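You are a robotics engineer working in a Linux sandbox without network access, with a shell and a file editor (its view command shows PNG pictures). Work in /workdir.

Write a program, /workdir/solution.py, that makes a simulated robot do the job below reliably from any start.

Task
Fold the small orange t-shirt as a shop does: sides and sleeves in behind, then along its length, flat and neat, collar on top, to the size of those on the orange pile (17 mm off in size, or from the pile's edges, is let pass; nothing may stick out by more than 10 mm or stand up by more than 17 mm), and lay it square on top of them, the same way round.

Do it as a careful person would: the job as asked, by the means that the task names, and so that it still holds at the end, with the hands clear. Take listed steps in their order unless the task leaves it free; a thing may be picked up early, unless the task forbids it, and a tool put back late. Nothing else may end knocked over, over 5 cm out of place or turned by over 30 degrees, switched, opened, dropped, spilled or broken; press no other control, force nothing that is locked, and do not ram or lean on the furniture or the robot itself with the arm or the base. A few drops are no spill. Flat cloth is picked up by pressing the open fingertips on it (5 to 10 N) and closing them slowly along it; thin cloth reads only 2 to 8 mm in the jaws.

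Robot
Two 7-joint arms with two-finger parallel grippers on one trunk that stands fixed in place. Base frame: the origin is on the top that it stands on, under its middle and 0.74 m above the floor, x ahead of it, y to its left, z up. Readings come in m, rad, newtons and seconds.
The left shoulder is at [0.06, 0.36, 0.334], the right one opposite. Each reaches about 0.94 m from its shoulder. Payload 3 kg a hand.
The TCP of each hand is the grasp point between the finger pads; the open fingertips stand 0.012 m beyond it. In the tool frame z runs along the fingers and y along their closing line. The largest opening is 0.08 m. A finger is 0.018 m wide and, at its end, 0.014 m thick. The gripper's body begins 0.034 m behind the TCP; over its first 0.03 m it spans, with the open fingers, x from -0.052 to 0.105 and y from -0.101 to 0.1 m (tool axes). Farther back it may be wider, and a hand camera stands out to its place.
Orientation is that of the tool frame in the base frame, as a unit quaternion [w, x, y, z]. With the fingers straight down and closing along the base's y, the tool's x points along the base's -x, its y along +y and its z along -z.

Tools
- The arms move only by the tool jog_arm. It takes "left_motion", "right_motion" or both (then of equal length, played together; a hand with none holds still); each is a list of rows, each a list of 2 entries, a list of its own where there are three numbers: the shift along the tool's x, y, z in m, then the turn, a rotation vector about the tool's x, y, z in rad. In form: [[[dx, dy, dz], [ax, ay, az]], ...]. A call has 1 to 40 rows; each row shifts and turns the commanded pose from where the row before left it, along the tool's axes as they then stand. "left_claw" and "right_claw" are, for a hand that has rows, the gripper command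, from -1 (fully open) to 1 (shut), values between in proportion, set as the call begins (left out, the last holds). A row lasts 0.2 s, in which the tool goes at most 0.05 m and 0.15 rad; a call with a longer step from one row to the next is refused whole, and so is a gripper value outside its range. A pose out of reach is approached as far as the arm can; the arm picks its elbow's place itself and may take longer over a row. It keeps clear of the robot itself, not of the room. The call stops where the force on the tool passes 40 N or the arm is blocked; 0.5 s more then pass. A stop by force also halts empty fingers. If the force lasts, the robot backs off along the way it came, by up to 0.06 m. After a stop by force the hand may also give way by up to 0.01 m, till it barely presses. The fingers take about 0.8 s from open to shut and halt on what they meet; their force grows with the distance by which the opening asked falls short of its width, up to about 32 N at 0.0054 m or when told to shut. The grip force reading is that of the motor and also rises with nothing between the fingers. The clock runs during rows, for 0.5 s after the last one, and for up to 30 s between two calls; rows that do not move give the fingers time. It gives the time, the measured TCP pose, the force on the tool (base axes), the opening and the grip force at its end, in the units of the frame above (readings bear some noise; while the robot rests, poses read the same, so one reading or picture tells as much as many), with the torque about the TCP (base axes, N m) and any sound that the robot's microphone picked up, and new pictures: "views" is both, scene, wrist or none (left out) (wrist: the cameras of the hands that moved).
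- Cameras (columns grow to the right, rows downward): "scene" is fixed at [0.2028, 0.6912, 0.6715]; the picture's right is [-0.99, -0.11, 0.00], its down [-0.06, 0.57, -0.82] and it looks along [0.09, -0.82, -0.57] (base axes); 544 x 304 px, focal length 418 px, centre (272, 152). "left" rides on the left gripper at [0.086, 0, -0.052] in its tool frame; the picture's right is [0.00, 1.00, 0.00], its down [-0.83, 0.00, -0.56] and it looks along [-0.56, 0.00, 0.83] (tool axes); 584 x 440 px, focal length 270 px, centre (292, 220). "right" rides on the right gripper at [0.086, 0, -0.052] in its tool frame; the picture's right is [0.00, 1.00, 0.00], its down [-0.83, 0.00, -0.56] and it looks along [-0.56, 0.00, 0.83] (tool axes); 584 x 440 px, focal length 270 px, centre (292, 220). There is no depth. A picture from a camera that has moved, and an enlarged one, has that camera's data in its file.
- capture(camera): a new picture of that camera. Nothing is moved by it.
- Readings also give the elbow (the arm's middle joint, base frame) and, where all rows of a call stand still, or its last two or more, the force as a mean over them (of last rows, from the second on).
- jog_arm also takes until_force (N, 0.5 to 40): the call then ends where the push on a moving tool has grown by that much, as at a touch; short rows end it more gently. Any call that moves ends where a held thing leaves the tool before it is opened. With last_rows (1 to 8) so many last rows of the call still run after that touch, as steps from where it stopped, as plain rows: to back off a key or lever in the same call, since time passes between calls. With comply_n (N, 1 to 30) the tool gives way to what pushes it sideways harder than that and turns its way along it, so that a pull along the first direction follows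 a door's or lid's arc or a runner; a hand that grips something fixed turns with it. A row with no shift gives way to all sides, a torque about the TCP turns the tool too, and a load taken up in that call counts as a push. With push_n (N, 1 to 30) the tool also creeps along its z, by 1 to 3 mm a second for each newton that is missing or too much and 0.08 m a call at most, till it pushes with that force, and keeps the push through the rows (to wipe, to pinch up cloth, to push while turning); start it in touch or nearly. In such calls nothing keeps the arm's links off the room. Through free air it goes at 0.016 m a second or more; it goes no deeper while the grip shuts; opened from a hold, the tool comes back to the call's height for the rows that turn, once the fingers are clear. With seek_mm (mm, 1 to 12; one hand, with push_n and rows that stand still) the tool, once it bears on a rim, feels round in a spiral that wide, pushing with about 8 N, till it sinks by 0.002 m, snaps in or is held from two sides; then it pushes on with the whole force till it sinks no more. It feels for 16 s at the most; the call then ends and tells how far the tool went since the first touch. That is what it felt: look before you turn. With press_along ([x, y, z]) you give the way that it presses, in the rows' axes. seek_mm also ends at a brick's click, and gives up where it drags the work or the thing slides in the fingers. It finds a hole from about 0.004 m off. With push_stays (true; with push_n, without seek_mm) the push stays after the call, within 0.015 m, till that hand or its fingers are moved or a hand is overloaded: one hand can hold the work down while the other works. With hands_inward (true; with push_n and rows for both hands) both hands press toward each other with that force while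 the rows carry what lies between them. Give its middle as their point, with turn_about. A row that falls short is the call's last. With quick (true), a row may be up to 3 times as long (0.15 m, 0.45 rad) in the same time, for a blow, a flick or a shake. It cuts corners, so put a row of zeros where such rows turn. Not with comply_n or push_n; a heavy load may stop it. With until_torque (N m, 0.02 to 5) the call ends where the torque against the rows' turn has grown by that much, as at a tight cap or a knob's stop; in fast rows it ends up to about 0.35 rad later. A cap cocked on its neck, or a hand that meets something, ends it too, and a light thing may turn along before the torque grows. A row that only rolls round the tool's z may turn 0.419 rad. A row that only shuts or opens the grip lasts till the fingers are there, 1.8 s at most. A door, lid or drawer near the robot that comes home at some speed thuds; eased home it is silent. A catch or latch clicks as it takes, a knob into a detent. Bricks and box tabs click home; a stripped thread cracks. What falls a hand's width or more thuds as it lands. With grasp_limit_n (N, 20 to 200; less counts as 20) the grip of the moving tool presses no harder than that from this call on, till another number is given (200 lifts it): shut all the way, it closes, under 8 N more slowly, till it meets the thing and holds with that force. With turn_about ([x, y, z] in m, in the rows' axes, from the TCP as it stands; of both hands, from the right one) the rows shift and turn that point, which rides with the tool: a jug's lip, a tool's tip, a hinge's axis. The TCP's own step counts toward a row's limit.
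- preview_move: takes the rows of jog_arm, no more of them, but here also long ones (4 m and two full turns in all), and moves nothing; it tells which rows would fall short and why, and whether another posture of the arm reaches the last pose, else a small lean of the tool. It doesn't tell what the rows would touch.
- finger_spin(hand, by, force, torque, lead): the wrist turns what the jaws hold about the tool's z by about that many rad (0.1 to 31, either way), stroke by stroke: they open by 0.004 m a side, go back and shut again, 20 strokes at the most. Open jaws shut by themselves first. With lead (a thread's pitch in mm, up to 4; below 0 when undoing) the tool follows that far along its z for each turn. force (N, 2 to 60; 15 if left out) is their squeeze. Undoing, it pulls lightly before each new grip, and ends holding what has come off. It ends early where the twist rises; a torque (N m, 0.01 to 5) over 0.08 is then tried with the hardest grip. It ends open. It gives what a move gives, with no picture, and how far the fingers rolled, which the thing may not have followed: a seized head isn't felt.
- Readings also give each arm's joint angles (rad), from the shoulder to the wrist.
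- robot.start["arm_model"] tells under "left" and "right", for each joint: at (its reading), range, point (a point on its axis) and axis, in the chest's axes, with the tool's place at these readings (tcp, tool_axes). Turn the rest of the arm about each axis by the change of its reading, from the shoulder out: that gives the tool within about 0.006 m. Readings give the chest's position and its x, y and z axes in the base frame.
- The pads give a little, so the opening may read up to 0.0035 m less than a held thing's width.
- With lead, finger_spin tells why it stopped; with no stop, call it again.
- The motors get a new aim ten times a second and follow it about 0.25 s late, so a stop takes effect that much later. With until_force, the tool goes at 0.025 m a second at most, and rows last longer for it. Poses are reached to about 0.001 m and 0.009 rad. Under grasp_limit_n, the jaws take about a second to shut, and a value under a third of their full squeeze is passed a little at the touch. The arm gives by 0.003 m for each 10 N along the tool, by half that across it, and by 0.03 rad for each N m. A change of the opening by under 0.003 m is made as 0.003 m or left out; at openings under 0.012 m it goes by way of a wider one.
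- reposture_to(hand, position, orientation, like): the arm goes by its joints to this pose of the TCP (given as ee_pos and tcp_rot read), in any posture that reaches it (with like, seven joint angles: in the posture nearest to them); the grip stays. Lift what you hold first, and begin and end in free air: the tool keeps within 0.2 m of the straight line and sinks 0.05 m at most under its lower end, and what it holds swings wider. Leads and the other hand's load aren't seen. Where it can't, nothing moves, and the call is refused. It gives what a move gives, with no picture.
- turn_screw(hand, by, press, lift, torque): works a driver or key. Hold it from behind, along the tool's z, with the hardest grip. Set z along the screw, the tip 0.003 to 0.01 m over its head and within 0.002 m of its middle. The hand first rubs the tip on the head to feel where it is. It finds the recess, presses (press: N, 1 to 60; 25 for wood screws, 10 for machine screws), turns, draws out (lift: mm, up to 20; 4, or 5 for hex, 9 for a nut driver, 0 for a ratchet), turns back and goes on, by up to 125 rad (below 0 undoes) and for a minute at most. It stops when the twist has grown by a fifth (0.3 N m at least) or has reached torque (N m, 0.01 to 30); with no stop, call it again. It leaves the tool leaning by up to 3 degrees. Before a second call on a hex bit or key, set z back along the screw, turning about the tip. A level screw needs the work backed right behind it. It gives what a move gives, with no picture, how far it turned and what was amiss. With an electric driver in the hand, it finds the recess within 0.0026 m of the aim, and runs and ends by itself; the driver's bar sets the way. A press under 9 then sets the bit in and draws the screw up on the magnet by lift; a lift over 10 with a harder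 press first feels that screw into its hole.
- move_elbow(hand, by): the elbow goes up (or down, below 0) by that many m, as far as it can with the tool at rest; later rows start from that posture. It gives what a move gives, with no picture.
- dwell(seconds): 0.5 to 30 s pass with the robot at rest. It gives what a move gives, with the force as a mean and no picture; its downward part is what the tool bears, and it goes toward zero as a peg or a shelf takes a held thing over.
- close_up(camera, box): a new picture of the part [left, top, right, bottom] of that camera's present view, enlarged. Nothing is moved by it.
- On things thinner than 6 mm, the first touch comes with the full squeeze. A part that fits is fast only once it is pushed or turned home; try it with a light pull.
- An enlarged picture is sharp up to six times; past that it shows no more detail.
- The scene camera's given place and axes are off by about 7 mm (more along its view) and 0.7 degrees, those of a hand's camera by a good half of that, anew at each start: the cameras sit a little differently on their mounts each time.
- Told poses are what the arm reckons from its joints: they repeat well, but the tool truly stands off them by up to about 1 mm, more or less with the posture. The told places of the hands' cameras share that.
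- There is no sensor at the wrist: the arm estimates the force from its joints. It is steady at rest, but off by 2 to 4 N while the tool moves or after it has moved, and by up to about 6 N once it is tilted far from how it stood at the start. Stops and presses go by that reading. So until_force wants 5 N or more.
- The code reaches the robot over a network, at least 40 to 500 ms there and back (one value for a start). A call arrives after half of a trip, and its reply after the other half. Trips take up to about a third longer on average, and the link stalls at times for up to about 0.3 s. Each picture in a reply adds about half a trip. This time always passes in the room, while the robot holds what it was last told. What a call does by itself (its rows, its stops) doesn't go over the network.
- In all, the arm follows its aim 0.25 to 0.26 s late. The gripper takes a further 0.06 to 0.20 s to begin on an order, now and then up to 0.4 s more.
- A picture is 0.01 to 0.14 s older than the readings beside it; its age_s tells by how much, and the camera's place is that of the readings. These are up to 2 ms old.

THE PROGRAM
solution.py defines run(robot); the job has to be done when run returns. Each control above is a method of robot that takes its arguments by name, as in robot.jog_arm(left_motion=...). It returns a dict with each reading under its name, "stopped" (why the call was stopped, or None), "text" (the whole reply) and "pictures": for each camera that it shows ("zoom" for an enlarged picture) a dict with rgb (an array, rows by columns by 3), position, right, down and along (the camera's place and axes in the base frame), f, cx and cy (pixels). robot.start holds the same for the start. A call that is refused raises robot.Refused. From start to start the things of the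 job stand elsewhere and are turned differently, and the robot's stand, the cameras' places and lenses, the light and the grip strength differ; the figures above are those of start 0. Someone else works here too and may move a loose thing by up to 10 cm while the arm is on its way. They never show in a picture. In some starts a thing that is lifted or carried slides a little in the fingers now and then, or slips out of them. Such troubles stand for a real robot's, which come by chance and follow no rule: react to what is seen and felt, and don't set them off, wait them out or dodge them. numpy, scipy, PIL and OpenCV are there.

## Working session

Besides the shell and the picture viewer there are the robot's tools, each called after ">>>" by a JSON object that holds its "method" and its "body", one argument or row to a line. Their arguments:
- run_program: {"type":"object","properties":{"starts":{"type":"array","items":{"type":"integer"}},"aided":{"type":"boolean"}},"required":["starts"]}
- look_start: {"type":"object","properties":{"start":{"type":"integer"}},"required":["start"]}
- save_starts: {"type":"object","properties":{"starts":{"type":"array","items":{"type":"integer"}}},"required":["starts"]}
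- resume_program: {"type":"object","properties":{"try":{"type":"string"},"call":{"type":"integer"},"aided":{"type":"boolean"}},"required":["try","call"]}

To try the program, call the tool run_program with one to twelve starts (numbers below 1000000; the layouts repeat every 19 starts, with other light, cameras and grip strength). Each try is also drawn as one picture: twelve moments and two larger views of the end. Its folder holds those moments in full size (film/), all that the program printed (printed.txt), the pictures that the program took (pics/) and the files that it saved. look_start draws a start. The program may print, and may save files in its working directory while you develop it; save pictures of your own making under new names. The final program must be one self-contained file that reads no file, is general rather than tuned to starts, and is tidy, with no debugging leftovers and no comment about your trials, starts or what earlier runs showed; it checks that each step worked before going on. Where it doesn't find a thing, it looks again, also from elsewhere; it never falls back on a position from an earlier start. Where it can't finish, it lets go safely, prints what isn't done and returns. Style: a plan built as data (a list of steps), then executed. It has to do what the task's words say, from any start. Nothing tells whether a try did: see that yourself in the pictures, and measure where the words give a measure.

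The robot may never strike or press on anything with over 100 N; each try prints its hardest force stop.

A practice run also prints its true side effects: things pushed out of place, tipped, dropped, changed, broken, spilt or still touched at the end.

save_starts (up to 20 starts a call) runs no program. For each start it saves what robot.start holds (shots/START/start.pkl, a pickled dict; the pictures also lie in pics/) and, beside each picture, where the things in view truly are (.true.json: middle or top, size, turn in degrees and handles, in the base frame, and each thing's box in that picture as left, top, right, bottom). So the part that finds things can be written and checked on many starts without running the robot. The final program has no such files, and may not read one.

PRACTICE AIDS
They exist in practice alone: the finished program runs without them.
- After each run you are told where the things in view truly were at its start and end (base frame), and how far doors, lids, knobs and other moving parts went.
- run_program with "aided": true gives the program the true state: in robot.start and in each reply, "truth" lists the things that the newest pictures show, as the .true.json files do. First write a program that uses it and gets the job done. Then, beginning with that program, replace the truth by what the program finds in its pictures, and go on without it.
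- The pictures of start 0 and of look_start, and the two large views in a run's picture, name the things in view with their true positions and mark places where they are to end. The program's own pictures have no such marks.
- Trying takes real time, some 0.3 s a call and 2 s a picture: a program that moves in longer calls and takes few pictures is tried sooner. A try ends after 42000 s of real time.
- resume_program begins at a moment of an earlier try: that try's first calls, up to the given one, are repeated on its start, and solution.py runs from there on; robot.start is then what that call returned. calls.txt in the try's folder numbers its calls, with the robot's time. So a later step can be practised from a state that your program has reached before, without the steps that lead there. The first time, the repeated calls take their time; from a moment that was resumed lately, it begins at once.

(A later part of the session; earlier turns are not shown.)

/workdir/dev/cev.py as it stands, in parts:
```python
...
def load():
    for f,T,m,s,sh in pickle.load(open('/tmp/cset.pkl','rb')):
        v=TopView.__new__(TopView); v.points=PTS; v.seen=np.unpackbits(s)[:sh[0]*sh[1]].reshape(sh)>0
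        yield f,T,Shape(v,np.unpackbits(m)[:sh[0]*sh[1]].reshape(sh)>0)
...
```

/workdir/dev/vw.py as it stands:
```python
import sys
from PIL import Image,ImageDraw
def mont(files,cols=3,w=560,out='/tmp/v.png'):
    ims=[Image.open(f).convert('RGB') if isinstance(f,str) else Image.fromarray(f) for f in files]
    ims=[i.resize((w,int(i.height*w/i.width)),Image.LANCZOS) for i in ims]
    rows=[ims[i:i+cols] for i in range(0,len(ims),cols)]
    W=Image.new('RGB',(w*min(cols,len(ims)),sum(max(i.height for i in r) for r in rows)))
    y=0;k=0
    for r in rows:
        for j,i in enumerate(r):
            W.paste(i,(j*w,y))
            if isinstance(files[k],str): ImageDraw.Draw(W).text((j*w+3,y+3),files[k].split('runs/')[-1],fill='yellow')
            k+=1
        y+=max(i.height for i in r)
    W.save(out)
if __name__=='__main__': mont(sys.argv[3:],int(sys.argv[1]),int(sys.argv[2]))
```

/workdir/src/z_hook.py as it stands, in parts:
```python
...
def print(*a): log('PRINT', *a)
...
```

```bash
cd /workdir && sed -n 300,570p src/c_job.py
```

```text
                  site.angle - np.degrees(np.arctan(fold.slope)))
    hem, top = shirt.ends(frame, 0.06)
    frame = Frame(frame.at(hem, 0), frame.angle)
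    seam = shirt.edge(frame, -1, 0.05, 0.18)
    corner = np.array(frame.local(shirt.tip(heading(frame.angle + 135))[0]))
    sleeve = np.array(frame.local(shirt.tip(heading(frame.angle + 70))[0]))
    along, across = frame.local(shirt.view.points)
    chest = (along > 0.13) & (along < 0.31) & (np.abs(across + 0.01) < 0.06)
    faults = {
        "it lies face up": (shirt.view.blueness[chest] > -0.25).mean() > 0.03,
        "its length is off": abs(top - hem - LENGTH) > 0.025,
        "the fold is crooked": fold.wobble > 0.012 or abs(seam.slope) > 0.16,
        "the fold is off its line": abs(seam.offset + 0.12 * seam.slope + HALF_BODY) > 0.022,
        "the hem's corner is tucked in": span(corner - (0.0, seam.offset)) > 0.028,
        "the sleeve is not spread": span(sleeve - (SLEEVE_ALONG, seam.offset + 0.3 * seam.slope - 0.1)) > 0.04}
    return Flat(frame, corner, sleeve, ", ".join(fault for fault, found in faults.items() if found))


def see_flat(job):
    job.park(RIGHT)
    shirt = job.see_shirt(LEFT, job.site.at(0.2, -0.06), 0.3, 0.48, -90)
    job.flat = read_flat(job, shirt)
    hem, sleeve = job.flat.frame.at(*job.flat.hem_corner), job.flat.frame.at(*job.flat.sleeve_tip)
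    if not 0.22 < span(sleeve - hem) < 0.39 or min(hem[1], sleeve[1]) < job.table_edge - 0.025:
        raise Setback("the shirt has not opened out")
    return shirt, hem, sleeve


def pinch_side(job, hem, other, other_yaw, least=0.0):
    """Pinch the free side, with the left hand at the hem and with the right at another place."""
    grips = {LEFT: (job.on_table(hem, 0.008), facing(job.flat.frame.angle - 180)),
             RIGHT: (job.on_table(other, 0.008), facing(other_yaw))}
    job.rig.approach({hand: (place + 0.12 * UP, rotation) for hand, (place, rotation) in grips.items()})
    job.rig.pinch(grips, least=least)


def take_fold_line(job):
    """Pinch up a ridge at both ends of the line where the free side is to be folded."""
    shirt, corner, sleeve = see_flat(job)
    frame = job.flat.frame
    hem, shoulder = shirt.round_from(corner, HEM_IN)[0], shirt.round_from(sleeve, -SHOULDER_IN)[0]
    pinch_side(job, hem + 0.014 * frame.along, shoulder - 0.014 * frame.along, frame.angle, BOTH_PLIES)


def lay_folded(job):
    """Hang the shirt taut by that line and lay it on its other face, with the side on top."""
    rig, site, edge = job.rig, job.site, job.half_strip

    def station(short, z, lean=0, gap=0.378):
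        """By the way that is left to the fold's place, the height, and the right hand's lean."""
        return {LEFT: (site.at(0.014, edge - short, z), leaning(facing(site.angle - 180), -site.across, lean / 3)),
                RIGHT: (site.at(0.014 + gap, edge - short, z), leaning(facing(site.angle), -site.across, lean))}

    lift = [(0.2, 0.12, 0, 0.36), (0.2, 0.3), (0.3, 0.41), (0.47, 0.41)]
    sweep = [(0.47, 0.39), (0.41, 0.35), (0.28, 0.26, 8), (0.15, 0.16, 18), (0.06, 0.085, 22),
             (0.012, 0.045, 22), (0.004, 0.032, 22), (0.012, 0.022, 22, 0.374)]
    rig.follow([station(*row) for row in lift], step=0.04, rest=4)
    rig.follow([station(*row) for row in sweep], step=0.03)
    rig.release({LEFT: -0.012 * site.along, RIGHT: 0.012 * site.along})


def check_flat(job):
    see_flat(job)
    job.layings += 1
    if job.flat.fault and job.layings >= 3:
        raise Setback(job.flat.fault)
    return take_fold_line if job.flat.fault else None


def take_free_side(job):
    frame, corner, tip = job.flat[:3]
    pinch_side(job, frame.at(*corner + (HEM_GRIP, 0.007)), frame.at(*tip + (-0.006, 0.008)), frame.angle - 180)


def fold_second_side(job):
    """Draw the shirt to the table's edge by the held side, then fold that side over."""
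    rig, site = job.rig, job.strip_site
    upright, paths = facing(site.angle - 180), {}
    for hand, along, lean, height, tuck in ((LEFT, HEM_GRIP, 15, 0.028, 0.005), (RIGHT, SLEEVE_GRIP, 30, 0.042, 0.006)):
        across = job.flat.frame.local(rig.position(hand))[1]
        line = job.half_strip - FOLD_ROUND - tuck
        radius = -across - (BITE - 0.007) - line
        paths[hand] = [(level(rig.position(hand), 0.025), None), (site.at(along, -line - radius, 0.025), upright)]
        for part in np.linspace(0, 1, 7)[1:]:
            z = 0.02 + 0.8 * radius * np.sin(np.pi * part) + (height - 0.02) * part
            paths[hand].append((site.at(along, -line - radius * np.cos(np.pi * part), z),
                                leaning(upright, site.across, lean * part)))
    rig.move(paths, step=0.028)
    rig.release({hand: 0.022 * site.across for hand in HANDS})


def read_strip(shirt, guess, length):
    """Frame (at the end nearer the pile), length and width of the shirt with both sides in."""
    begin, _ = shirt.ends(guess, 0.04)
    left, right = (shirt.edge(guess, side, begin + 0.03, begin + length - 0.05) for side in (-1, 1))
    slope, offset = (left.slope + right.slope) / 2, (left.offset + right.offset) / 2
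    frame = Frame(guess.at(begin, offset + slope * begin), guess.angle - np.degrees(np.arctan(slope)))
    begin, end = shirt.ends(frame, 0.06)
    width = right.offset - left.offset + (right.slope - left.slope) * length / 2
    return Frame(frame.at(begin, 0), frame.angle), end - begin, width


def fold_hem_up(job):
    """With both hands, fold the hem over toward the collar to the length of the pile."""
    rig = job.rig
    job.park(RIGHT)
    shirt = job.see_shirt(LEFT, job.strip_site.at(0.2, 0), 0.26, 0.42, -90, z=0.01)
    frame, length, width = read_strip(shirt, job.strip_site, LENGTH)
    if abs(width - 2 * job.half_strip) > 0.02:
        raise Setback(f"the sides are folded to a width of {width:.3f} m")
    rig.approach(abreast(frame, 0.012, 0.13, 0.11, -6))
    rig.pinch(abreast(frame, 0.012, 0.002, HALF_GRIP, -6), opening=0.048)
    drawn, end = Frame(frame.at(-0.08, 0), frame.angle), length - 0.06
    rig.follow([abreast(frame, 0.012, 0.032, HALF_GRIP), abreast(drawn, 0.012, 0.032, HALF_GRIP)]
               + [abreast(drawn, end / 2 * (1 - np.cos(np.pi * part)), 0.028 + 0.12 * np.sin(np.pi * part) + 0.014 * part,
                          HALF_GRIP) for part in np.linspace(0, 1, 9)[1:]], step=0.032)
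    rig.release({hand: 0.035 * frame.along for hand in HANDS})
    job.packet = Frame(drawn.at(length / 2, 0), frame.angle)
    job.park(RIGHT)


def see_packet(job, yaw):
    """Frame (at its fold) of the folded shirt on the mat."""
    shirt = job.see_shirt(LEFT, job.packet.at(0.11, 0), 0.19, 0.32, yaw, z=0.015)
    frame, length, width = read_strip(shirt, job.packet, job.pile.length)
    if abs(length - LENGTH / 2) > 0.025 or abs(width - job.pile.width) > 0.025:
        raise Setback(f"the folded shirt measures {length:.3f} by {width:.3f} m")
    return frame


def turn_packet(job):
    """Press the spread fingers on the folded shirt and turn it, so that its fold points as the pile's collars do."""
    rig, frame, half = job.rig, see_packet(job, -90), 0.071
    start, goal = Frame(frame.at(0.098, 0), frame.angle - 90), Frame(point(0.275, -0.22), 186)
    rig.approach(abreast(start, 0, 0.115, 0.11))
    rig.follow([abreast(start, 0, z, half) for z in (0.075, 0.037)], step=0.02)
    rig.press(HANDS, 6)
    heights = {hand: rig.position(hand)[2] for hand in HANDS}
    stations = [abreast(start.toward(goal, part), 0, 0, half) for part in np.linspace(0, 1, 13)[1:]]
    rig.follow([{hand: (level(place, heights[hand]), rotation) for hand, (place, rotation) in poses.items()}
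                for poses in stations], step=0.015, push_n=6)
    rig.shift({LEFT: [0.04 * UP, 0.1 * UP], RIGHT: [0.04 * UP, 0.1 * UP - 0.07 * goal.across]})
    job.packet = Frame(goal.turned(90).at(-0.098, 0), 270)
    job.park(RIGHT)


def fetch_board(job):
    """Bring the pile to where both hands reach it, as near its own place as may be."""
    for _ in range(3):
        frame = job.see_pile().frame
        goal = np.clip(frame.origin[0] - job.pushed * frame.across[0], *PILE_X)
        if abs(frame.origin[0] - goal) < 0.02:
            return
        push_board(job, (goal - frame.origin[0]) / frame.across[0])
    raise Setback("the pile did not come within reach")


def take_fold(job):
    """Pinch the fold near both its ends."""
    rig, frame = job.rig, see_packet(job, 0).turned(180)
    rig.approach(abreast(frame, -0.003, 0.14, HALF_GRIP + 0.03, 7))
    rig.pinch(abreast(frame, -0.003, 0.006, HALF_GRIP, 7), opening=0.04)
    job.packet = frame.turned(180)


def lay_on_pile(job):
    """Hang the shirt by its fold and sweep it onto the pile, collar first, so that it turns face up."""
    rig, frame, pile = job.rig, job.packet.turned(180), job.pile.frame
    end = 0.037 - job.pile.length / 2
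    lift = [(0.025, 0.07), (0.06, 0.14), (0.11, 0.21), (0.13, 0.26)]
    sweep = [(0.225, 0.27), (0.18, 0.245), (0.116, 0.205), (0.06, 0.155), (0.021, 0.115), (0.0, 0.09)]
    rig.follow([abreast(frame, -back, z, HALF_GRIP) for back, z in lift]
               + [abreast(Frame(frame.at(-0.1, 0.07), frame.angle), 0, 0.3, HALF_GRIP, lean=4),
                  abreast(pile, end + sweep[0][0], 0.305, HALF_GRIP, lean=11)], step=0.035, rest=4)
    rig.follow([abreast(pile, end + ahead, z, HALF_GRIP, lean=11) for ahead, z in sweep], step=0.02)
    rig.release({hand: -0.03 * pile.along for hand in HANDS}, opening=0.034)
    rig.shift({RIGHT: [point(-0.15, -0.1)]})
    job.park(RIGHT)


def check_pile(job):
    """Compare the edges of the shirt with those of the pile under it."""
    pile = job.pile
    picture = job.rig.look(LEFT, pile.frame.origin, 0.2, 0.34, pile.frame.angle - 90)
    read_laid(find_shirt(picture, None, pile.frame.origin, LAID_RIM), pile)


def read_laid(shirt, pile):
    along, across = pile.frame.local(shirt.points)
    return np.array([-along.min(), along.max(), -across.min(), across.max()]) - np.repeat(pile[1:3], 2) / 2


def return_board(job):
    for _ in range(3):
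        if abs(job.pushed) < 0.025:
            break
        job.see_pile()
        push_board(job, -job.pushed)
    if abs(job.pushed) > 0.04:
        raise Setback("the board is not back in its place")
    job.park(LEFT)


PLAN = [
    Step("find the mat and the pile", survey, survey),
    Step("align the hands' cameras", align_cameras, align_cameras),
    Step("bring the shirt within reach", bring_into_reach, bring_into_reach),
    Step("pick it up by a sleeve", pick_up, bring_into_reach),
    Step("slide the pile out of the way", make_room, pick_up),
    Step("draw the shirt out", draw_out, pick_up),
    Step("take the corner of its hem", take_hem_corner, pick_up),
    Step("lay it down doubled", lay_doubled, pick_up),
    Step("take the other sleeve", take_other_sleeve, pick_up),
    Step("lay it flat and fold one side in", lay_flat, pick_up),
    Step("take it along the line of the first fold", take_fold_line, pick_up),
    Step("lay it face down with that side folded in", lay_folded, pick_up),
    Step("check that it lies flat", check_flat, pick_up),
    Step("take the other side", take_free_side, pick_up),
    Step("fold the other side in", fold_second_side, pick_up),
    Step("fold it along its length", fold_hem_up, pick_up),
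    Step("turn the folded shirt", turn_packet, pick_up),
    Step("bring the pile within reach", fetch_board, fetch_board),
    Step("take the folded shirt by its fold", take_fold, pick_up),
    Step("lay it on the pile", lay_on_pile, pick_up),
    Step("check that it lies square", check_pile, pick_up),
    Step("slide the pile back", return_board, return_board),
]
MOST_REPEATS = 20


def let_go(job):
    """Put down whatever is held in the middle of the table and take the hands away."""
    rig = job.rig
    spots = {LEFT: point(0.42, -0.1, 0.05), RIGHT: point(0.13, -0.26, 0.05)}
    for _ in range(3):
        try:
            free = [hand for hand in HANDS if hand not in rig.holding]
            for hand in free:
                rig.shift({hand: [0 * UP]}, opening=max(rig.now[hand + "_grip_width"], 0.02))
                rig.shift({hand: [max(0.2 - rig.position(hand)[2], 0) * UP]})
                rig.shift({hand: [0 * UP]}, opening=0.08)
            job.park(*free)
            if rig.holding:
                rig.move({hand: [(level(spots[hand], max(rig.position(hand)[2], 0.2)), None), (spots[hand], None)]
                          for hand in rig.holding})
                rig.release({hand: 0 * UP for hand in rig.holding}, opening=0.05)
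            return job.park(*HANDS)
        except Setback as setback:
            print("While letting go:", setback)


def run(robot):
    job = Job(robot)
    actions = [step.action for step in PLAN]
    index, repeats = 0, 0
    while index < len(PLAN):
        step = PLAN[index]
        try:
            back_to = step.action(job)
        except Setback as setback:
            print(f"Could not {step.name}: {setback}.")
            let_go(job)
            back_to = step.again_from
        repeats += back_to is not None
        if repeats > MOST_REPEATS:
            let_go(job)
            print("Not done:", "; ".join(left.name for left in PLAN[index:]))
            return
        index = index + 1 if back_to is None else actions.index(back_to)
    print("The shirt is folded and lies on the pile.")
```

```bash
cd /workdir && cat src/z_hook.py src/t_batch.py src/t_late.py src/mk.sh; cat dev/mock.py dev/res.py dev/lg.sh dev/v2.py; ls dev; ls runs | tail -30
```

```text
# ================================================================ DEVELOPMENT HOOK
import pickle, time, traceback, builtins
np.set_printoptions(precision=3, suppress=True, linewidth=200)
DBG = dict(n=0, calls=0, step='', t0=time.time())
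def log(*a):
    with open('log.txt', 'a') as f: builtins.print(*a, file=f)
def print(*a): log('PRINT', *a)
def _truth(rig):
    t = rig.now.get('truth') or []
    return t['things'] if isinstance(t, dict) else t
def _shirt(rig):
    for x in _truth(rig):
        if x['name'].startswith('small'):
            return 'open %.2f top %.3f corners %s' % (x['lies_open'], x['top_z'], str(np.array(x['own_corners'] + [x['neck']]) @ rig.axes).replace('\n', ''))
_call = Rig.call
def call(self, tool, **a):
    r = _call(self, tool, **a); DBG['calls'] += 1
    with open('poses.txt', 'a') as f: builtins.print(DBG['calls'], DBG['step'], tool, *[x for h in HANDS for x in (h[0].upper(), self.position(h), np.array(self.now[h + '_joint angles']).round(2), 'w', self.now[h + '_grip_width'], 'F', np.array(self.now[h + '_wrist_force']))], file=f)
    notes = [l for l in r['text'].split('\n') if 'out of reach' in l or 'stopped' in l]
    if tool == 'move_elbow': log('   elbow', DBG['calls'], np.array(self.now[a['hand'] + '_joint angles']).round(2))
    if notes: log('   note', DBG['calls'], tool, notes)
    if tool == 'jog_arm' and ('push_n' in a and any(k.endswith('claw') for k in a) or 'until_force' in a):
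        log('   touch', DBG['calls'], *[(h[0], self.position(h), self.now[h + '_grip_width'], self.now[h + '_wrist_force']) for h in HANDS if h + '_motion' in a], 'gap %.3f' % span(self.position(LEFT) - self.position(RIGHT)))
    if tool == 'close_up':
        DBG['n'] += 1; name = '%02d_%s' % (DBG['n'], DBG['step'])
        pickle.dump(dict(pic=r['pictures']['zoom'], truth=r.get('truth'), axes=self.axes, hands={h: self.position(h) for h in HANDS}), open(name + '.pkl', 'wb'))
        log('   pic', name, _shirt(self))
    return r
Rig.call = call
_stand = Rig.stand_on
def stand_on(self, grips, opening):
    _stand(self, grips, opening); log('   pinch', {h[0]: (p, round(wrap(yaw_of(R))), 'z%.4f' % self.position(h)[2]) for h, (p, R) in grips.items()})
Rig.stand_on = stand_on
_read_flat = read_flat
def read_flat(job, shirt):
    f = _read_flat(job, shirt); log('   flat', f.frame.origin, round(f.frame.angle, 1), f.hem_corner, f.sleeve_tip, f.fault); return f
_read_strip = read_strip
def read_strip(*a):
    f = _read_strip(*a); log('   strip', f[0].origin, round(f[0].angle, 1), np.array(f[1:])); return f
_read_laid = read_laid
def read_laid(shirt, pile):
    f = _read_laid(shirt, pile); log('   laid', f, 'pile', pile.frame.origin, round(pile.frame.angle), np.array(pile[1:3])); return f
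_shift_between = shift_between
def shift_between(*a):
    f = _shift_between(*a); log('   shift', f); return f
def snap(job, name, cam='scene', box=None):
    DBG['n'] += 1; rig = job.rig
    r = _call(rig, 'capture', camera=cam) if box is None else _call(rig, 'close_up', camera=cam, box=box); DBG['calls'] += 1
    pickle.dump(dict(pic=next(iter(r['pictures'].values())), truth=r.get('truth'), axes=rig.axes), open('%02d_%s.pkl' % (DBG['n'], name), 'wb')); log('   snap', name, _shirt(rig))
def side_view(job):
    R = facing(20, 35); cam = level(job.pile.frame.origin, 0.16) - 0.27 * heading(20)
    try: job.park(LEFT); job.rig.travel(RIGHT, cam - R @ Rig.CAMERA, R); snap(job, 'side', RIGHT, [120, 90, 464, 350]); job.park(RIGHT)
    except Setback as e: log('   side view failed', e)
def _state(job):
    def enc(v):
        if isinstance(v, Picture): return None
        if isinstance(v, Frame): return ('Frame', v.origin.tolist(), v.angle)
        if isinstance(v, tuple) and hasattr(v, '_fields'): return (type(v).__name__,) + tuple(enc(x) for x in v)
        return v.tolist() if isinstance(v, (np.ndarray, np.generic)) else v
    return {**{k: enc(v) for k, v in vars(job).items() if k != 'rig'}, 'holding': sorted(job.rig.holding)}
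def _wrap(fn):
    def go(job):
        DBG['step'] = fn.__name__; rig = job.rig
        if RESUME and not DBG.get('resumed'):
            if fn.__name__ != RESUME[1]: return None
            DBG['resumed'] = True; DBG['calls'] = RESUME[0]
            def dec(v):
                if isinstance(v, tuple) and v[0] == 'Frame': return Frame(v[1], v[2])
                if isinstance(v, tuple): return globals()[v[0]](*(list(map(dec, v[1:])) + [None])[:len(globals()[v[0]]._fields)])
                return np.array(v) if isinstance(v, list) else v
            st = dict(RESUME[2]); rig.holding = set(st.pop('holding'))
            for k, v in st.items(): setattr(job, k, dec(v))
        log('STEP', fn.__name__, 'call', DBG['calls'], 't=%.0f' % rig.now['time_s'], 'real %.0f' % (time.time() - DBG['t0']), *[(h[0], rig.now[h + '_grip_width']) for h in sorted(rig.holding)])
        with open('states.txt', 'a') as f: builtins.print(DBG['calls'], fn.__name__, _state(job), file=f)
        if fn.__name__ in STOP_AT or time.time() - DBG['t0'] > REAL_LIMIT: raise StopIteration
        if fn.__name__ == 'return_board' and job.packet is not None: side_view(job)
        return fn(job)
    go.__name__ = fn.__name__
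    return go
STOP_AT, REAL_LIMIT, RESUME = (), 1e9, None
_W = {s.action: _wrap(s.action) for s in PLAN}
for _f, _g in _W.items(): globals()[_f.__name__] = _g
PLAN = [Step(s.name, _W[s.action], _W[s.again_from]) for s in PLAN]
_run = run
def run(robot):
    if RESUME: robot.start['arm_model'] = AM
    try: _run(robot)
    except StopIteration: log('STOPPED')
    except Exception: log(traceback.format_exc()); raise
    log('END real %.0f' % (time.time() - DBG['t0']))

REAL_LIMIT = 4200
_let_go = let_go
def let_go(job):
    if DBG['step'] in ('fold_second_side', 'fold_hem_up', 'turn_packet', 'fetch_board', 'take_fold', 'lay_on_pile', 'check_pile', 'return_board'):
        snap(job, 'fail'); raise StopIteration
    _let_go(job)

def both(job, name):
    for h in HANDS: snap(job, name + h[0], h, [112, 150, 472, 420])
    log('   widths', [job.rig.now[h + '_grip_width'] for h in HANDS], job.rig.position(LEFT), job.rig.position(RIGHT))
def let_go(job):
    snap(job, 'fail'); raise StopIteration
class J: pass
WATCH = ('lay_on_pile', 'take_fold')
_shift, _grip = Rig.shift, Rig.grip
def release(rig, ways, opening=0.026):
    J.rig = rig; see = (lambda n: both(J, n)) if DBG['step'] in WATCH else (lambda n: None)
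    see('held'); rig.holding -= set(ways)
    rig.shift({hand: [0 * UP] for hand in ways}, opening=opening, rest=1)
    rig.shift({hand: [way] for hand, way in ways.items()}, step=0.03); see('slipped')
    rig.shift({hand: [0.06 * UP] for hand in ways}, step=0.03)
    rig.shift({hand: [0.07 * UP] for hand in ways}, opening=0.08)
Rig.release = release
def grip(rig, *a, **k):
    _grip(rig, *a, **k); J.rig = rig
    if DBG['step'] in WATCH: both(J, 'pinched')
Rig.grip = grip
#!/bin/bash
cd /workdir/src; cat a_core.py b_vision.py c_job.py "$@" > ../solution.py
import sys,os,pickle,numpy as np,cv2
from scipy.spatial.transform import Rotation as Rot
G={}; exec(open('/workdir/solution.py').read(),G); globals().update({k:G[k] for k in 'Arm point heading turn UP Frame level HANDS'.split()})
sys.path.insert(0,'/workdir/dev'); from tab import TAB
os.makedirs('/tmp/mock',exist_ok=True); os.chdir('/tmp/mock')
AX=turn(UP,45)
MAT={0:(-0.044,-0.311),1:(-0.005,-0.305),2:(0.099,-0.416),3:(0.106,-0.464),5:(0.109,-0.455),7:(0.055,-0.302),9:(0.058,-0.404),15:(0.107,-0.306),17:(0,-0.417),18:(-0.092,-0.36),11:(0.115,-0.356)}
def segd(a,b,c,d):
    u=np.linspace(0,1,12)[:,None]; return np.linalg.norm((a+u*(b-a))[:,None]-(c+u*(d-c))[None],axis=-1).min()
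class Robot:
    class Refused(Exception): pass
    def __init__(s,k):
        s.start=pickle.load(open(f'/workdir/shots/{k}/start.pkl','rb')); s.k=k; s.t=0
        s.arm={h:Arm(s.start['arm_model'][h],np.array(s.start['chest position'])) for h in HANDS}
        s.q={h:np.array(s.start[h+'_joint angles']) for h in HANDS}; s.w={h:0.08 for h in HANDS}; s.pile=Frame(AX.T@level(TAB[k][1]),TAB[k][2]+45); s.worst={}
    def reply(s,stopped=None):
        r=dict(stopped=stopped,text='',time_s=s.t)
        for h in HANDS:
            p,R,_,_=s.arm[h].forward(s.q[h]); r.update({h+'_joint angles':s.q[h],h+'_ee_pos':p,h+'_tcp_rot':np.roll(Rot.from_matrix(R).as_quat(),1),h+'_grip_width':s.w[h],h+'_wrist_force':[0,0,0]})
        return r
    def check(s):
        L={}; m={}
        for h in HANDS:
            p,R,P,_=s.arm[h].forward(s.q[h]); L[h]=[P[0],P[3],P[4],P[6],p-0.05*R[:,2]]
            m[h[0]+'lim']=np.minimum(s.q[h]-s.arm[h].low,s.arm[h].high-s.q[h]).min()
            m[h[0]+'pole']=min(segd(a,b,point(0,0,0),point(0,0,0.9)) for a,b in zip(L[h],L[h][1:]))-0.1
        m['arms']=min(segd(a,b,c,d) for a,b in zip(L['left'],L['left'][1:]) for c,d in zip(L['right'],L['right'][1:]))-0.14
        for k,v in m.items():
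            if v<0.02:
                key=(G['DBG']['step'],k)
                if v<s.worst.get(key,(9,))[0]:
                    h='left' if k[0]=='l' else 'right'; s.worst[key]=(round(float(v),3),G['DBG']['calls'],(AX.T@s.arm[h].forward(s.q[h])[0]).round(2).tolist(),s.q[h].round(2).tolist())
    def jog_arm(s,**a):
        hs=[h for h in HANDS if h+'_motion' in a]; cmd={h:s.arm[h].forward(s.q[h])[:2] for h in hs}; p0=AX.T@s.arm['left'].forward(s.q['left'])[0]
        assert len({len(a[h+'_motion']) for h in hs})==1 and len(a[hs[0]+'_motion'])<=40
        for i in range(len(a[hs[0]+'_motion']) if a.get('until_force')!=6 else 5):
            for h in hs:
                d,r=a[h+'_motion'][i]; assert np.linalg.norm(d)<=0.05 and np.linalg.norm(r)<=0.15
                p,R=cmd[h]; p=p+R@d; R=R@Rot.from_rotvec(r).as_matrix(); cmd[h]=p,R
                for j in range(4):
                    p1,R1,P,A=s.arm[h].forward(s.q[h]); J=np.vstack([np.cross(A,p1-P).T,A.T]); e=np.r_[p-p1,Rot.from_matrix(R@R1.T).as_rotvec()]
                    s.q[h]=s.q[h]+J.T@np.linalg.solve(J@J.T+1e-5*np.eye(6),e)
            s.check(); s.t+=0.2
        for h in hs:
            if h+'_claw' in a: assert -1<=a[h+'_claw']<=1; s.w[h]=max(0.004,0.04*(1-a[h+'_claw']))
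        p1=AX.T@s.arm['left'].forward(s.q['left'])[0]
        if G['DBG']['step'] in('make_room','return_board','fetch_board') and p0[2]<0.02 and p1[2]<0.02 and np.linalg.norm(p1-p0)>0.03:
            d=level(p1-p0); s.pile=Frame(s.pile.origin+d*(1-0.031/np.linalg.norm(d)),s.pile.angle)
        s.t+=0.7; return s.reply('touch' if a.get('until_force')==6 else None)
    def reposture_to(s,hand,position,orientation,like=None):
        if like is None: print('  no IK',G['DBG']['step'],hand,AX.T@position); raise s.Refused('x')
        q0=s.q[hand]
        for u in np.linspace(0,1,8): s.q[hand]=q0+u*(np.array(like)-q0); s.check()
        s.t+=4; return s.reply()
    def move_elbow(s,hand,by): 
        q=s.arm[hand].posture(*s.arm[hand].forward(s.q[hand])[:2]); print('  elbow',hand,G['DBG']['step'],s.q[hand].round(2),q is None or q.round(2))
        if q is not None: s.q[hand]=q
        return s.reply()
    def capture(s,camera): return s.close_up('left',[0,0,584,440])
    def close_up(s,camera,box):
        p,R,_,_=s.arm[camera].forward(s.q[camera]); z=584/(box[2]-box[0])
        pic=dict(position=p+R@[0.086,0,-0.052],right=R@[0,1,0],down=R@[-0.8265,0,-0.563],along=R@[-0.563,0,0.8265],f=270*z,cx=(292-box[0])*z,cy=(220-box[1])*z,rgb=np.full((int((box[3]-box[1])*z),584,3),150,np.uint8))
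        P=G['Picture'](pic,AX)
        def poly(pts,c): cv2.fillPoly(pic['rgb'],[np.round(P.pixels(np.array(pts))).astype(np.int32)],c)
        def rect(F,a0,a1,l0,l1,z,c): poly([F.at(a0,l0,z),F.at(a0,l1,z),F.at(a1,l1,z),F.at(a1,l0,z)],c)
        mx,my=MAT[s.k]; F=Frame(point(mx,my),0); O=(215,100,45)
        rect(F,0,0.6,0.042,0.2,0,(150,120,95)); rect(F,0,0.444,-0.354,0,0,(45,60,110))
        rect(s.pile,-0.14,0.14,-0.115,0.115,0.006,(50,50,50)); rect(s.pile,-0.112,0.112,-0.093,0.093,0.032,O); rect(s.pile,-0.064,0.014,-0.05,0.05,0.046,(240,240,240))
        st=G['DBG']['step']; job=G.get('JOB')
        if st in('pick_up','bring_into_reach','align_cameras'):
            c=AX.T@level(TAB[s.k][0])
            if st=='pick_up' and c[0]<0.19: c=point(0.23,-0.16)
            F=Frame(c,-140); poly([F.at(*x) for x in((0.115,0.045),(0.08,0.045),(0,0.1),(-0.09,0),(0,-0.1),(0.095,-0.047),(0.115,-0.047))],O)
        if st=='take_hem_corner': F=Frame(point(0.43,-0.11),215); poly([F.at(*x) for x in((0,0),(0.15,0.06),(0.35,0),(0.15,-0.06))],O)
        if st=='take_opposite_corner': F=Frame(point(0.19,-0.26),35); poly([F.at(*x) for x in((0,0),(0.15,0.06),(0.3,0),(0.15,-0.06))],O)
        if st=='take_other_sleeve': poly([point(0.24,-0.15),point(0.45,-0.06),point(0.45,-0.35),point(0.3,-0.33)],O)
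        if st in('take_fold_line','check_flat'): poly([job.site.at(*x) for x in((0,0.093),(0,-0.15),(0.24,-0.15),(0.225,-0.21),(0.315,-0.25),(0.38,-0.15),(0.425,-0.05),(0.425,0.05),(0.40,0.093))],O)
        if st=='fold_hem_up': rect(job.strip_site,0,0.425,-0.092,0.092,0.01,O)
        if st in('take_fold','turn_packet'): rect(job.packet,0,0.217,-0.092,0.092,0.018,O)
        if st=='square_up' and not getattr(s,'nudged',0): s.nudged=1; rect(Frame(s.pile.at(0.015,0.015),s.pile.angle+6),-0.112,0.112,-0.093,0.093,0.06,O)
        s.t+=0.5; return {**s.reply(),'pictures':{'zoom':pic}}
_i=G['Job'].__init__
def init(self,r): _i(self,r); G['JOB']=self
G['Job'].__init__=init
for k in map(int,sys.argv[1:]):
    if os.path.exists('log.txt'): os.remove('log.txt')
    r=Robot(k); G['run'](r); print(k,'t=%.0f'%r.t); [print('   ',*x) for x in r.worst.items()]; sys.stdout.flush(); os.system('grep PRINT log.txt | grep -v folded')
"usage: res.py run_dir call [stop_step ...]  -> dev build that resumes at that call"
import sys,os,subprocess
d,call=sys.argv[1],sys.argv[2]
line=[l for l in open(f'/workdir/runs/{d}/states.txt') if l.split()[0]==call.split(':')[0] and (':' not in call or l.split()[1]==call.split(':')[1])][-1]
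n,step,state=line.strip().split(' ',2)
state=state.replace('np.float64','float').replace('np.float32','float')
open('/tmp/res_tail.py','w').write('\n'+open('/workdir/dev/am.py').read()+f'\nRESUME=({n},{step!r},{state})\nSTOP_AT={tuple(sys.argv[3:])!r}\n')
subprocess.run(['/workdir/src/mk.sh','z_hook.py',*os.environ.get('X','').split(),'/tmp/res_tail.py']); print(n,step)
#!/bin/bash
for d in "$@"; do echo "#### $d"; sed -e 's/array//g; s/corners.*//; s/  */ /g; s/\[ /[/g; s/ \]/]/g; s/ real [0-9]*//' /workdir/runs/$d/log.txt | grep -v "^ pinch\|^ touch" | cut -c1-230; done
"v2.py cols px [o cx cy half z] files : raw pictures, or ortho views in the table frame (x up, y left)"
import sys,pickle,numpy as np,cv2; sys.path.insert(0,'/workdir/dev')
from vw import mont
def proj(p,P):
    d=np.asarray(P,float)-np.array(p['position']); z=np.maximum(d@np.array(p['along']),1e-3)
    return np.stack([p['cx']+p['f']*(d@np.array(p['right']))/z,p['cy']+p['f']*(d@np.array(p['down']))/z],-1)
COL=[(0,255,0),(0,255,0),(0,255,255),(0,255,255),(255,0,255)]
def shirt(d):
    t=d.get('truth') or []
    t=t['things'] if isinstance(t,dict) else t
    t=[x for x in t if x['name'].startswith('small')]
    return np.array(t[0]['own_corners']+[t[0]['neck']]) if t else np.zeros((0,3))
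def label(o,f): cv2.putText(o,f.split('runs/')[-1][:-4].replace('start','s'),(3,o.shape[0]-6),0,0.5,(255,255,0),1); return o
def raw(f):
    d=pickle.load(open(f,'rb')); p=d['pic']; o=p['rgb'].copy()
    for k,uv in enumerate(proj(p,shirt(d))): cv2.circle(o,tuple(int(x) for x in np.clip(uv,-99,999)),4,COL[k],1)
    return label(o,f)
def orth(f,cx,cy,half,z,px):
    d=pickle.load(open(f,'rb')); p=d['pic']; res=2*half/px; x1,y1=cx+half,cy+half
    X,Y=np.meshgrid(x1-res*np.arange(px),y1-res*np.arange(px),indexing='ij')
    uv=(proj(p,np.stack([X,Y,np.full_like(X,z)],-1)@d['axes'].T)-0.5).astype(np.float32)
    o=cv2.remap(p['rgb'],uv[...,0],uv[...,1],cv2.INTER_LINEAR); g=o.copy()
    st=0.05 if half<0.22 else 0.1
    for x in np.arange(-0.8,1,st):
        r=int(round((x1-x)/res)); cv2.line(g,(0,r),(2000,r),(0,255,0),1); r=int(round((y1-x)/res)); cv2.line(g,(r,0),(r,2000),(0,255,0),1)
    o=cv2.addWeighted(o,0.85,g,0.15,0)
    for x in np.arange(-0.8,1,0.1):
        cv2.putText(o,'%.1f'%x,(0,int((x1-x)/res)),0,0.35,(0,255,255)); cv2.putText(o,'%.1f'%x,(int((y1-x)/res),10),0,0.35,(0,255,255))
    for k,q in enumerate(shirt(d)@d['axes']): cv2.circle(o,(int((y1-q[1])/res),int((x1-q[0])/res)),4,COL[k],1)
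    return label(o,f)
if __name__=='__main__':
    a=sys.argv; cols,px=int(a[1]),int(a[2])
    ims=[orth(f,*map(float,a[4:8]),px) for f in a[8:]] if a[3]=='o' else [raw(f) for f in a[3:]]
    mont(ims,cols,px)
am.py
base.py
cev.py
cset.py
e1.py
e10.py
e11.py
e12.py
e13.py
e14.py
e15.py
e16.py
e17.py
e18.py
e19.py
e2.py
e3.py
e4.py
e5.py
e6.py
e7.py
e8.py
e9.py
fitq.py
kin.py
lay.py
lg.sh
mk.sh
mock.py
ov.py
pv.py
res.py
tab.py
tc.py
tp.py
tv.py
tvis.py
v2.py
vw.py
037_start2
037_start5
037_start7
038_start0
039_start0
040_start0
041_start0
042_start0
043_start0
044_start0
045_start1
045_start13
045_start18
045_start4
045_start7
045_start9
046_start13
046_start17
046_start18
046_start3
046_start7
046_start9
047_start0
047_start12
047_start13
047_start18
047_start2
047_start3
047_start7
047_start9
```

```bash
cd /workdir && dev/lg.sh 047_start9 047_start7 | head -170; nproc; free -g
```

```text
#### 047_start9
STEP survey call 0 t=0
 pic 01_survey open 0.22 top 0.065 
STEP align_cameras call 5 t=8
 pic 02_align_cameras open 0.22 top 0.065 
 pic 03_align_cameras open 0.22 top 0.065 
 shift [0. 0.]
 pic 04_align_cameras open 0.22 top 0.065 
 pic 05_align_cameras open 0.22 top 0.065 
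 shift [0. 0.008]
STEP bring_into_reach call 14 t=26
 pic 06_bring_into_reach open 0.22 top 0.065 
STEP pick_up call 16 t=28
 pic 07_pick_up open 0.22 top 0.065 
 pic 08_pick_up open 0.22 top 0.065 
STEP make_room call 29 t=50 ('r', 0.0016)
 pic 09_make_room open 0.14 top 0.593 
 pic 10_make_room open 0.14 top 0.593 
STEP draw_out call 39 t=73 ('r', 0.0016)
STEP take_hem_corner call 41 t=82 ('r', 0.0016)
 pic 11_take_hem_corner open 0.37 top 0.183 
STEP lay_doubled call 47 t=90 ('l', 0.0025) ('r', 0.0016)
 elbow 49 [0.89 -0.86 0.16 2.68 0.12 1.32 1.58]
 note 49 move_elbow ['left hand out of reach, approached as far as the arm can: row 1']
STEP take_other_sleeve call 55 t=109 ('l', 0.0025)
 pic 12_take_other_sleeve open 0.59 top 0.122 
STEP lay_flat call 61 t=118 ('l', 0.0025) ('r', 0.0025)
STEP take_fold_line call 66 t=134
 pic 13_take_fold_line open 0.73 top 0.027 
 flat [0.533 -0.173 0.] 173.9 [0.026 -0.152] [0.325 -0.244] it lies face up, the hem's corner is tucked in
STEP lay_folded call 75 t=156 ('l', 0.0041) ('r', 0.0046)
STEP check_flat call 80 t=172
 pic 14_check_flat open 0.71 top 0.032 
 flat [0.53 -0.167 0.] 169.3 [0.004 -0.142] [0.315 -0.228] 
STEP take_free_side call 83 t=179
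STEP fold_second_side call 89 t=190 ('l', 0.0025) ('r', 0.003)
STEP fold_hem_up call 93 t=200
 pic 15_fold_hem_up open 0.48 top 0.031 
 strip [0.471 -0.279 0.] 178.1 [0.425 0.161]
STEP turn_packet call 107 t=232
 pic 16_turn_packet open 0.24 top 0.042 
 strip [0.348 -0.281 0.] 177.7 [0.211 0.172]
STEP fetch_board call 116 t=254
 pic 17_fetch_board open 0.25 top 0.036 
 pic 18_fetch_board open 0.25 top 0.036 
 pic 19_fetch_board open 0.25 top 0.036 
STEP take_fold call 127 t=280
 pic 20_take_fold open 0.25 top 0.036 
 strip [0.274 -0.122 0.] 272.2 [0.209 0.172]
STEP lay_on_pile call 135 t=299 ('l', 0.0053) ('r', 0.003)
STEP check_pile call 142 t=318
 pic 21_check_pile open 0.27 top 0.087 
 laid [-0.01 0.009 0. 0.005] pile [0.591 -0.225 0.] 121 [0.223 0.184]
STEP return_board call 144 t=323
 snap side open 0.27 top 0.087 
 pic 23_return_board open 0.27 top 0.087 
 pic 24_return_board open 0.26 top 0.087 
PRINT The shirt is folded and lies on the pile.
END
#### 047_start7
STEP survey call 0 t=0
 pic 01_survey open 0.22 top 0.065 
STEP align_cameras call 5 t=10
 pic 02_align_cameras open 0.22 top 0.065 
 pic 03_align_cameras open 0.22 top 0.065 
 shift [-0.006 -0.004]
 pic 04_align_cameras open 0.22 top 0.065 
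 pic 05_align_cameras open 0.22 top 0.065 
 shift [0.006 -0.012]
STEP bring_into_reach call 14 t=30
 pic 06_bring_into_reach open 0.22 top 0.065 
STEP pick_up call 16 t=33
 pic 07_pick_up open 0.22 top 0.065 
 pic 08_pick_up open 0.22 top 0.065 
STEP make_room call 29 t=57 ('r', 0.0021)
 pic 09_make_room open 0.14 top 0.592 
 pic 10_make_room open 0.14 top 0.592 
STEP draw_out call 39 t=84 ('r', 0.0021)
STEP take_hem_corner call 41 t=93 ('r', 0.0019)
 pic 11_take_hem_corner open 0.32 top 0.182 
STEP lay_doubled call 47 t=103 ('l', 0.003) ('r', 0.0019)
 elbow 49 [0.79 -0.88 0.23 2.68 0.19 1.33 1.51]
 note 49 move_elbow ['left hand out of reach, approached as far as the arm can: row 1']
STEP take_other_sleeve call 55 t=124 ('l', 0.0029)
 pic 12_take_other_sleeve open 0.47 top 0.118 
STEP lay_flat call 61 t=134 ('l', 0.0029) ('r', 0.0024)
STEP take_fold_line call 66 t=153
 pic 13_take_fold_line open 0.73 top 0.033 
 flat [0.545 -0.12 0.] 175.0 [0.008 -0.154] [0.337 -0.247] it lies face up
STEP lay_folded call 75 t=176 ('l', 0.0034) ('r', 0.0035)
 note 80 jog_arm ["right hand out of reach, approached as far as the arm can: row 2 (row 2: the arm would meet the robot's body; short by 0.023 m and 0.0 rad)"]
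STEP check_flat call 80 t=193
 pic 14_check_flat open 0.71 top 0.023 
 flat [0.533 -0.125 0.] 169.5 [0.005 -0.145] [0.324 -0.225] 
STEP take_free_side call 83 t=200
STEP fold_second_side call 89 t=213 ('l', 0.0019) ('r', 0.0029)
STEP fold_hem_up call 93 t=225
 pic 15_fold_hem_up open 0.51 top 0.035 
 strip [0.473 -0.232 0.] 179.0 [0.432 0.176]
STEP turn_packet call 107 t=263
 pic 16_turn_packet open 0.27 top 0.039 
 strip [0.354 -0.23 0.] 178.8 [0.215 0.187]
STEP fetch_board call 116 t=286
 pic 17_fetch_board open 0.26 top 0.030 
 pic 18_fetch_board open 0.26 top 0.030 
 pic 19_fetch_board open 0.26 top 0.030 
STEP take_fold call 127 t=314
 pic 20_take_fold open 0.26 top 0.030 
 strip [0.271 -0.122 0.] 272.7 [0.214 0.188]
STEP lay_on_pile call 135 t=334 ('l', 0.0042) ('r', 0.0046)
STEP check_pile call 142 t=355
 pic 21_check_pile open 0.29 top 0.083 
 laid [-0.009 0.01 0.008 0.013] pile [0.593 -0.076 0.] 76 [0.227 0.189]
STEP return_board call 144 t=360
 snap side open 0.29 top 0.083 
 pic 23_return_board open 0.29 top 0.083 
 note 153 jog_arm ["stopped in row 12 (left hand): the force on the tool changed by as much as was asked; the commanded pose now lies on the row's line, as far along as the tool got"]
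PRINT Could not slide the pile back: the fingers met something beside the board.
 snap fail open 0.29 top 0.083 
STOPPED
END
2
               total        used        free      shared  buff/cache   available
Mem:               3           0           3           0           0           3
Swap:              0           0           0
```

```bash
cd /workdir && ls runs/047_start9 runs/047_start9/film; cat dev/tab.py; cat dev/e16.py; cat dev/e18.py dev/e19.py
```

```text
runs/047_start9:
01_survey.pkl
02_align_cameras.pkl
03_align_cameras.pkl
04_align_cameras.pkl
05_align_cameras.pkl
06_bring_into_reach.pkl
07_pick_up.pkl
08_pick_up.pkl
09_make_room.pkl
10_make_room.pkl
11_take_hem_corner.pkl
12_take_other_sleeve.pkl
13_take_fold_line.pkl
14_check_flat.pkl
15_fold_hem_up.pkl
16_turn_packet.pkl
17_fetch_board.pkl
18_fetch_board.pkl
19_fetch_board.pkl
20_take_fold.pkl
21_check_pile.pkl
22_side.pkl
23_return_board.pkl
24_return_board.pkl
calls.txt
film
film.png
log.txt
pics
poses.txt
printed.txt
solution.py
states.txt

runs/047_start9/film:
00_0s.png
01_19s.png
02_43s.png
03_64s.png
04_90s.png
05_109s.png
06_137s.png
07_167s.png
08_209s.png
09_254s.png
10_316s.png
11_355s.png
TAB=[([0.178, 0.033], [0.441, 0.303], 55.0), ([0.265, 0.038], [0.524, 0.274], 50.0), ([0.333, 0.108], [0.664, 0.365], 22.0), ([0.41, 0.063], [0.586, 0.225], 36.0), ([0.325, 0.08], [0.545, 0.306], 68.0), ([0.418, 0.038], [0.725, 0.3], 64.0), ([0.281, 0.017], [0.557, 0.267], 57.0), ([0.294, 0.146], [0.53, 0.407], 26.0), ([0.315, 0.054], [0.489, 0.226], 54.0), ([0.322, 0.066], [0.583, 0.307], 73.0), ([0.467, 0.026], [0.586, 0.249], 36.0), ([0.405, 0.122], [0.627, 0.384], 59.0), ([0.2, 0.043], [0.481, 0.309], 54.0), ([0.351, 0.061], [0.565, 0.166], 43.0), ([0.248, 0.156], [0.503, 0.289], 59.0), ([0.289, 0.151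], [0.554, 0.421], 65.0), ([0.389, 0.03], [0.638, 0.24], 44.0), ([0.276, 0.008], [0.617, 0.247], 27.0), ([0.213, -0.051], [0.415, 0.191], 56.0)]
import glob,pickle,numpy as np,sys
sys.path.insert(0,'/workdir/dev'); from v2 import shirt
G={}; exec(open('/workdir/src/a_core.py').read()+open('/workdir/src/b_vision.py').read(),G)
N=['hemA','hemB','cufA','cufB','neck']
for f in sorted(sum([glob.glob(f'/workdir/runs/{p}*/*.pkl') for p in sys.argv[1:]],[])):
    if not any(k in f for k in('take_hem_corner','take_other_sleeve')): continue
    d=pickle.load(open(f,'rb')); C=shirt(d)@d['axes']
    if not len(C) or 'hands' not in d: continue
    P=G['Picture'](d['pic'],d['axes'])
    h='right' if 'hem_corner' in f else 'left'
    dist=np.linalg.norm(C-d['hands'][h],axis=1); k=dist.argmin()
    try:
        s=G['find_shirt'](P,None,G['point'](0.35,-0.2)); tip=s.tip(G['heading'](31 if h=='right' else 151))[0]
        dt=np.linalg.norm(C[:,:2]-tip[:2],axis=1)
        extra='tip %s %s %.3f span %.3f'%(tip[:2].round(2),N[dt.argmin()],dt.min(),G['span'](tip-d['hands'][h]))
        extra+=' cuffs '+' '.join('%s@%d(%.3f)'%(t[:2].round(2),G['bearing'](w),np.linalg.norm(C[2:4,:2]-t[:2],axis=1).min()) for t,w in s.cuffs())
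    except Exception as e: extra=str(e)
    print(f[14:-4].replace('start','s').replace('take_',''),h[0],N[k],'%.3f'%dist[k],extra)
import sys,pickle,numpy as np
G={}; exec(open('/workdir/solution.py').read(),G); globals().update(G)
st=pickle.load(open('shots/0/start.pkl','rb')); AX=turn(UP,45)
for h,pl in (('right',[(0.54,-0.09,0.6),(0.1,-0.35,0.19),(0.14,-0.19,0.0),(0.25,-0.34,0),(0.05,-0.1,0),(0.4,-0.1,0),(0.12,-0.24,0.6)]),):
    a=Arm(st['arm_model'][h],np.array(st['chest position']))
    print(a.low,a.high)
    for p in pl:
        p=np.array(p); R=facing(0)
        class R_: pass
        sh=AX.T@a.shoulder; axis=heading(bearing(p-sh)+90)
        for ang in sorted(range(-60,40,3),key=abs):
            RR=turn(axis,ang)@R; r=np.linalg.norm(p-0.207*RR[:,2]-sh)
            if 0.325<=r<=0.76: break
        q=a.posture(AX@p,AX@RR); print(p,ang,q.round(2) if q is not None else None, 'yaw range',None if q is None else np.degrees([q[6]-a.high[6],q[6]-a.low[6]]).round(), None if q is None else a.posture(AX@p,AX@turn(axis,ang)@facing(20))[6].round(2))
import sys,pickle,glob,numpy as np
G={}; exec(open('/workdir/solution.py').read(),G); globals().update(G)
for f in sys.argv[1:]:
    d=pickle.load(open(f,'rb')); P=Picture(d['pic'],d['axes'])
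    try: s=find_shirt(P,None,point(0.25,-0.2),0.003)
    except Exception as e: print(f,e); continue
    v=s.view; m=cv2.erode(closed(s.mask,0.02).astype(np.uint8),disc(0.01))>0
    r,g,b=v.rgb[m].astype(float).T
    print(f, 'R',np.percentile(r,[50,99]),'G',np.percentile(g,[50,99]),'rg',np.percentile((r-g)/(r+g+6),[1,10,50]).round(2),'bl',np.percentile(v.blueness[m],[50,90,99]).round(2),'notorange %.3f'%(~v.orange[m]).mean())
```

View /workdir/runs/047_start9/film.png

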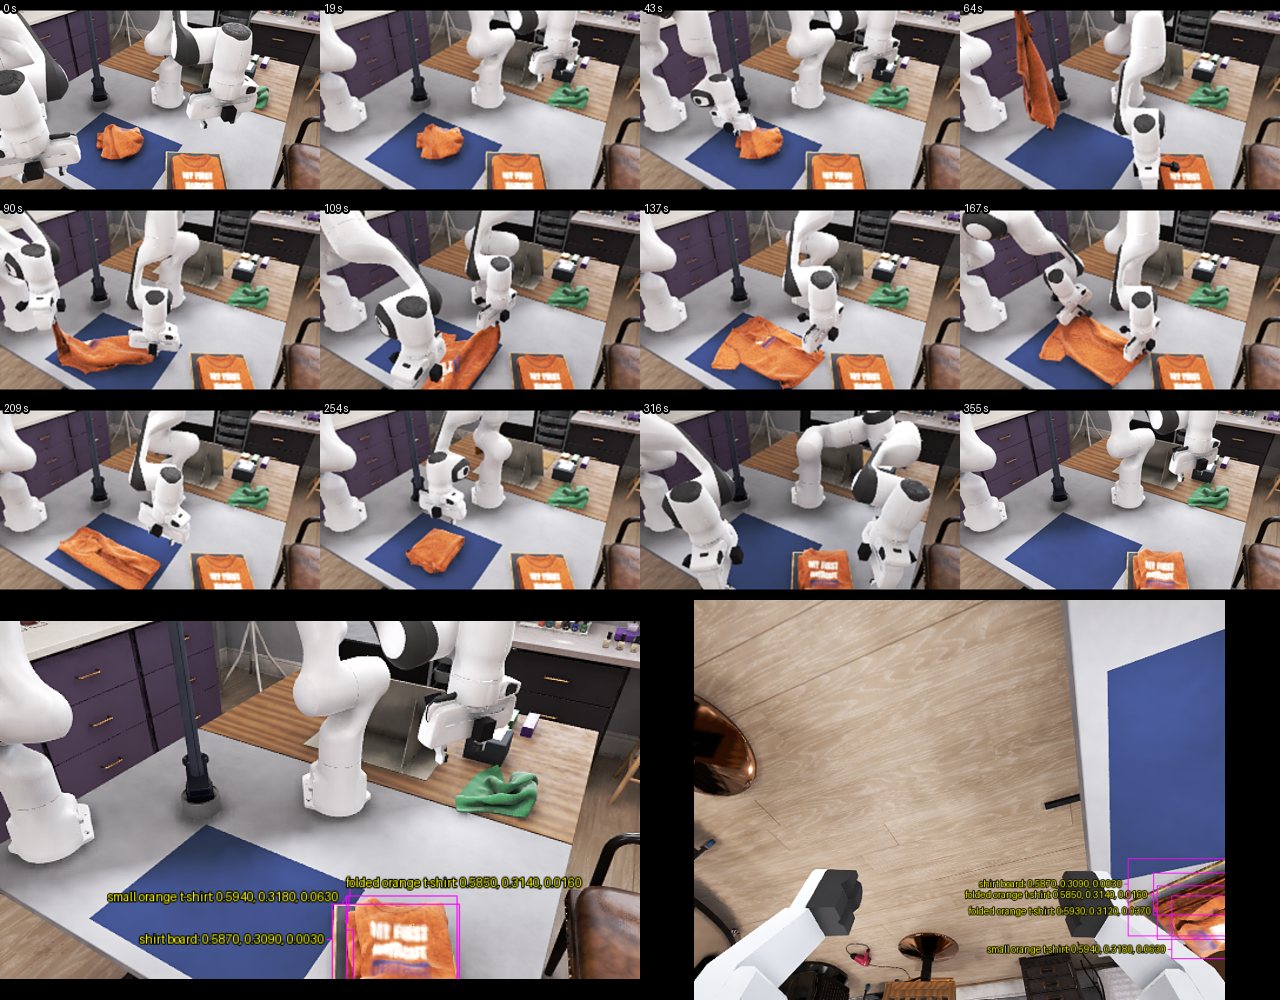

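```bash
cd /workdir && python3 dev/v2.py 3 480 runs/047_start9/21_check_pile.pkl runs/047_start7/21_check_pile.pkl runs/047_start2/*check_pile.pkl runs/047_start9/22_side.pkl runs/047_start7/22_side.pkl runs/047_start2/*side.pkl; python3 - <<'E'
import pickle
d=pickle.load(open('/workdir/runs/047_start9/22_side.pkl','rb'))
print(d['truth'])
E
```

```text
[{'name': 'small orange t-shirt', 'centre': [0.577, 0.265, 0.063], 'corners': [[0.639, 0.159, 0.066], [0.688, 0.311, 0.076], [0.5, 0.375, 0.066], [0.45, 0.22, 0.052]], 'top_z': 0.087, 'own_corners': [[0.482, 0.256, 0.058], [0.507, 0.331, 0.062], [0.539, 0.235, 0.059], [0.566, 0.346, 0.072]], 'lies_open': 0.27, 'neck': [0.469, 0.299, 0.048]}, {'name': 'folded orange t-shirt', 'centre': [0.576, 0.259, 0.037], 'size': [0.189, 0.229, 0.021], 'yaw': 75.0, 'tilt': 0, 'foot_top_z': [0.027, 0.048]}, {'name': 'folded orange t-shirt', 'centre': [0.568, 0.26, 0.016], 'size': [0.189, 0.229, 0.021], 'yaw': 73.0, 'tilt': 0, 'foot_top_z': [0.004, 0.028]}, {'name': 'shirt board', 'centre': [0.57, 0.256, 0.003], 'size': [0.23, 0.28, 0.006], 'yaw': 74.0, 'tilt': 0, 'foot_top_z': [0.0, 0.006]}]
```

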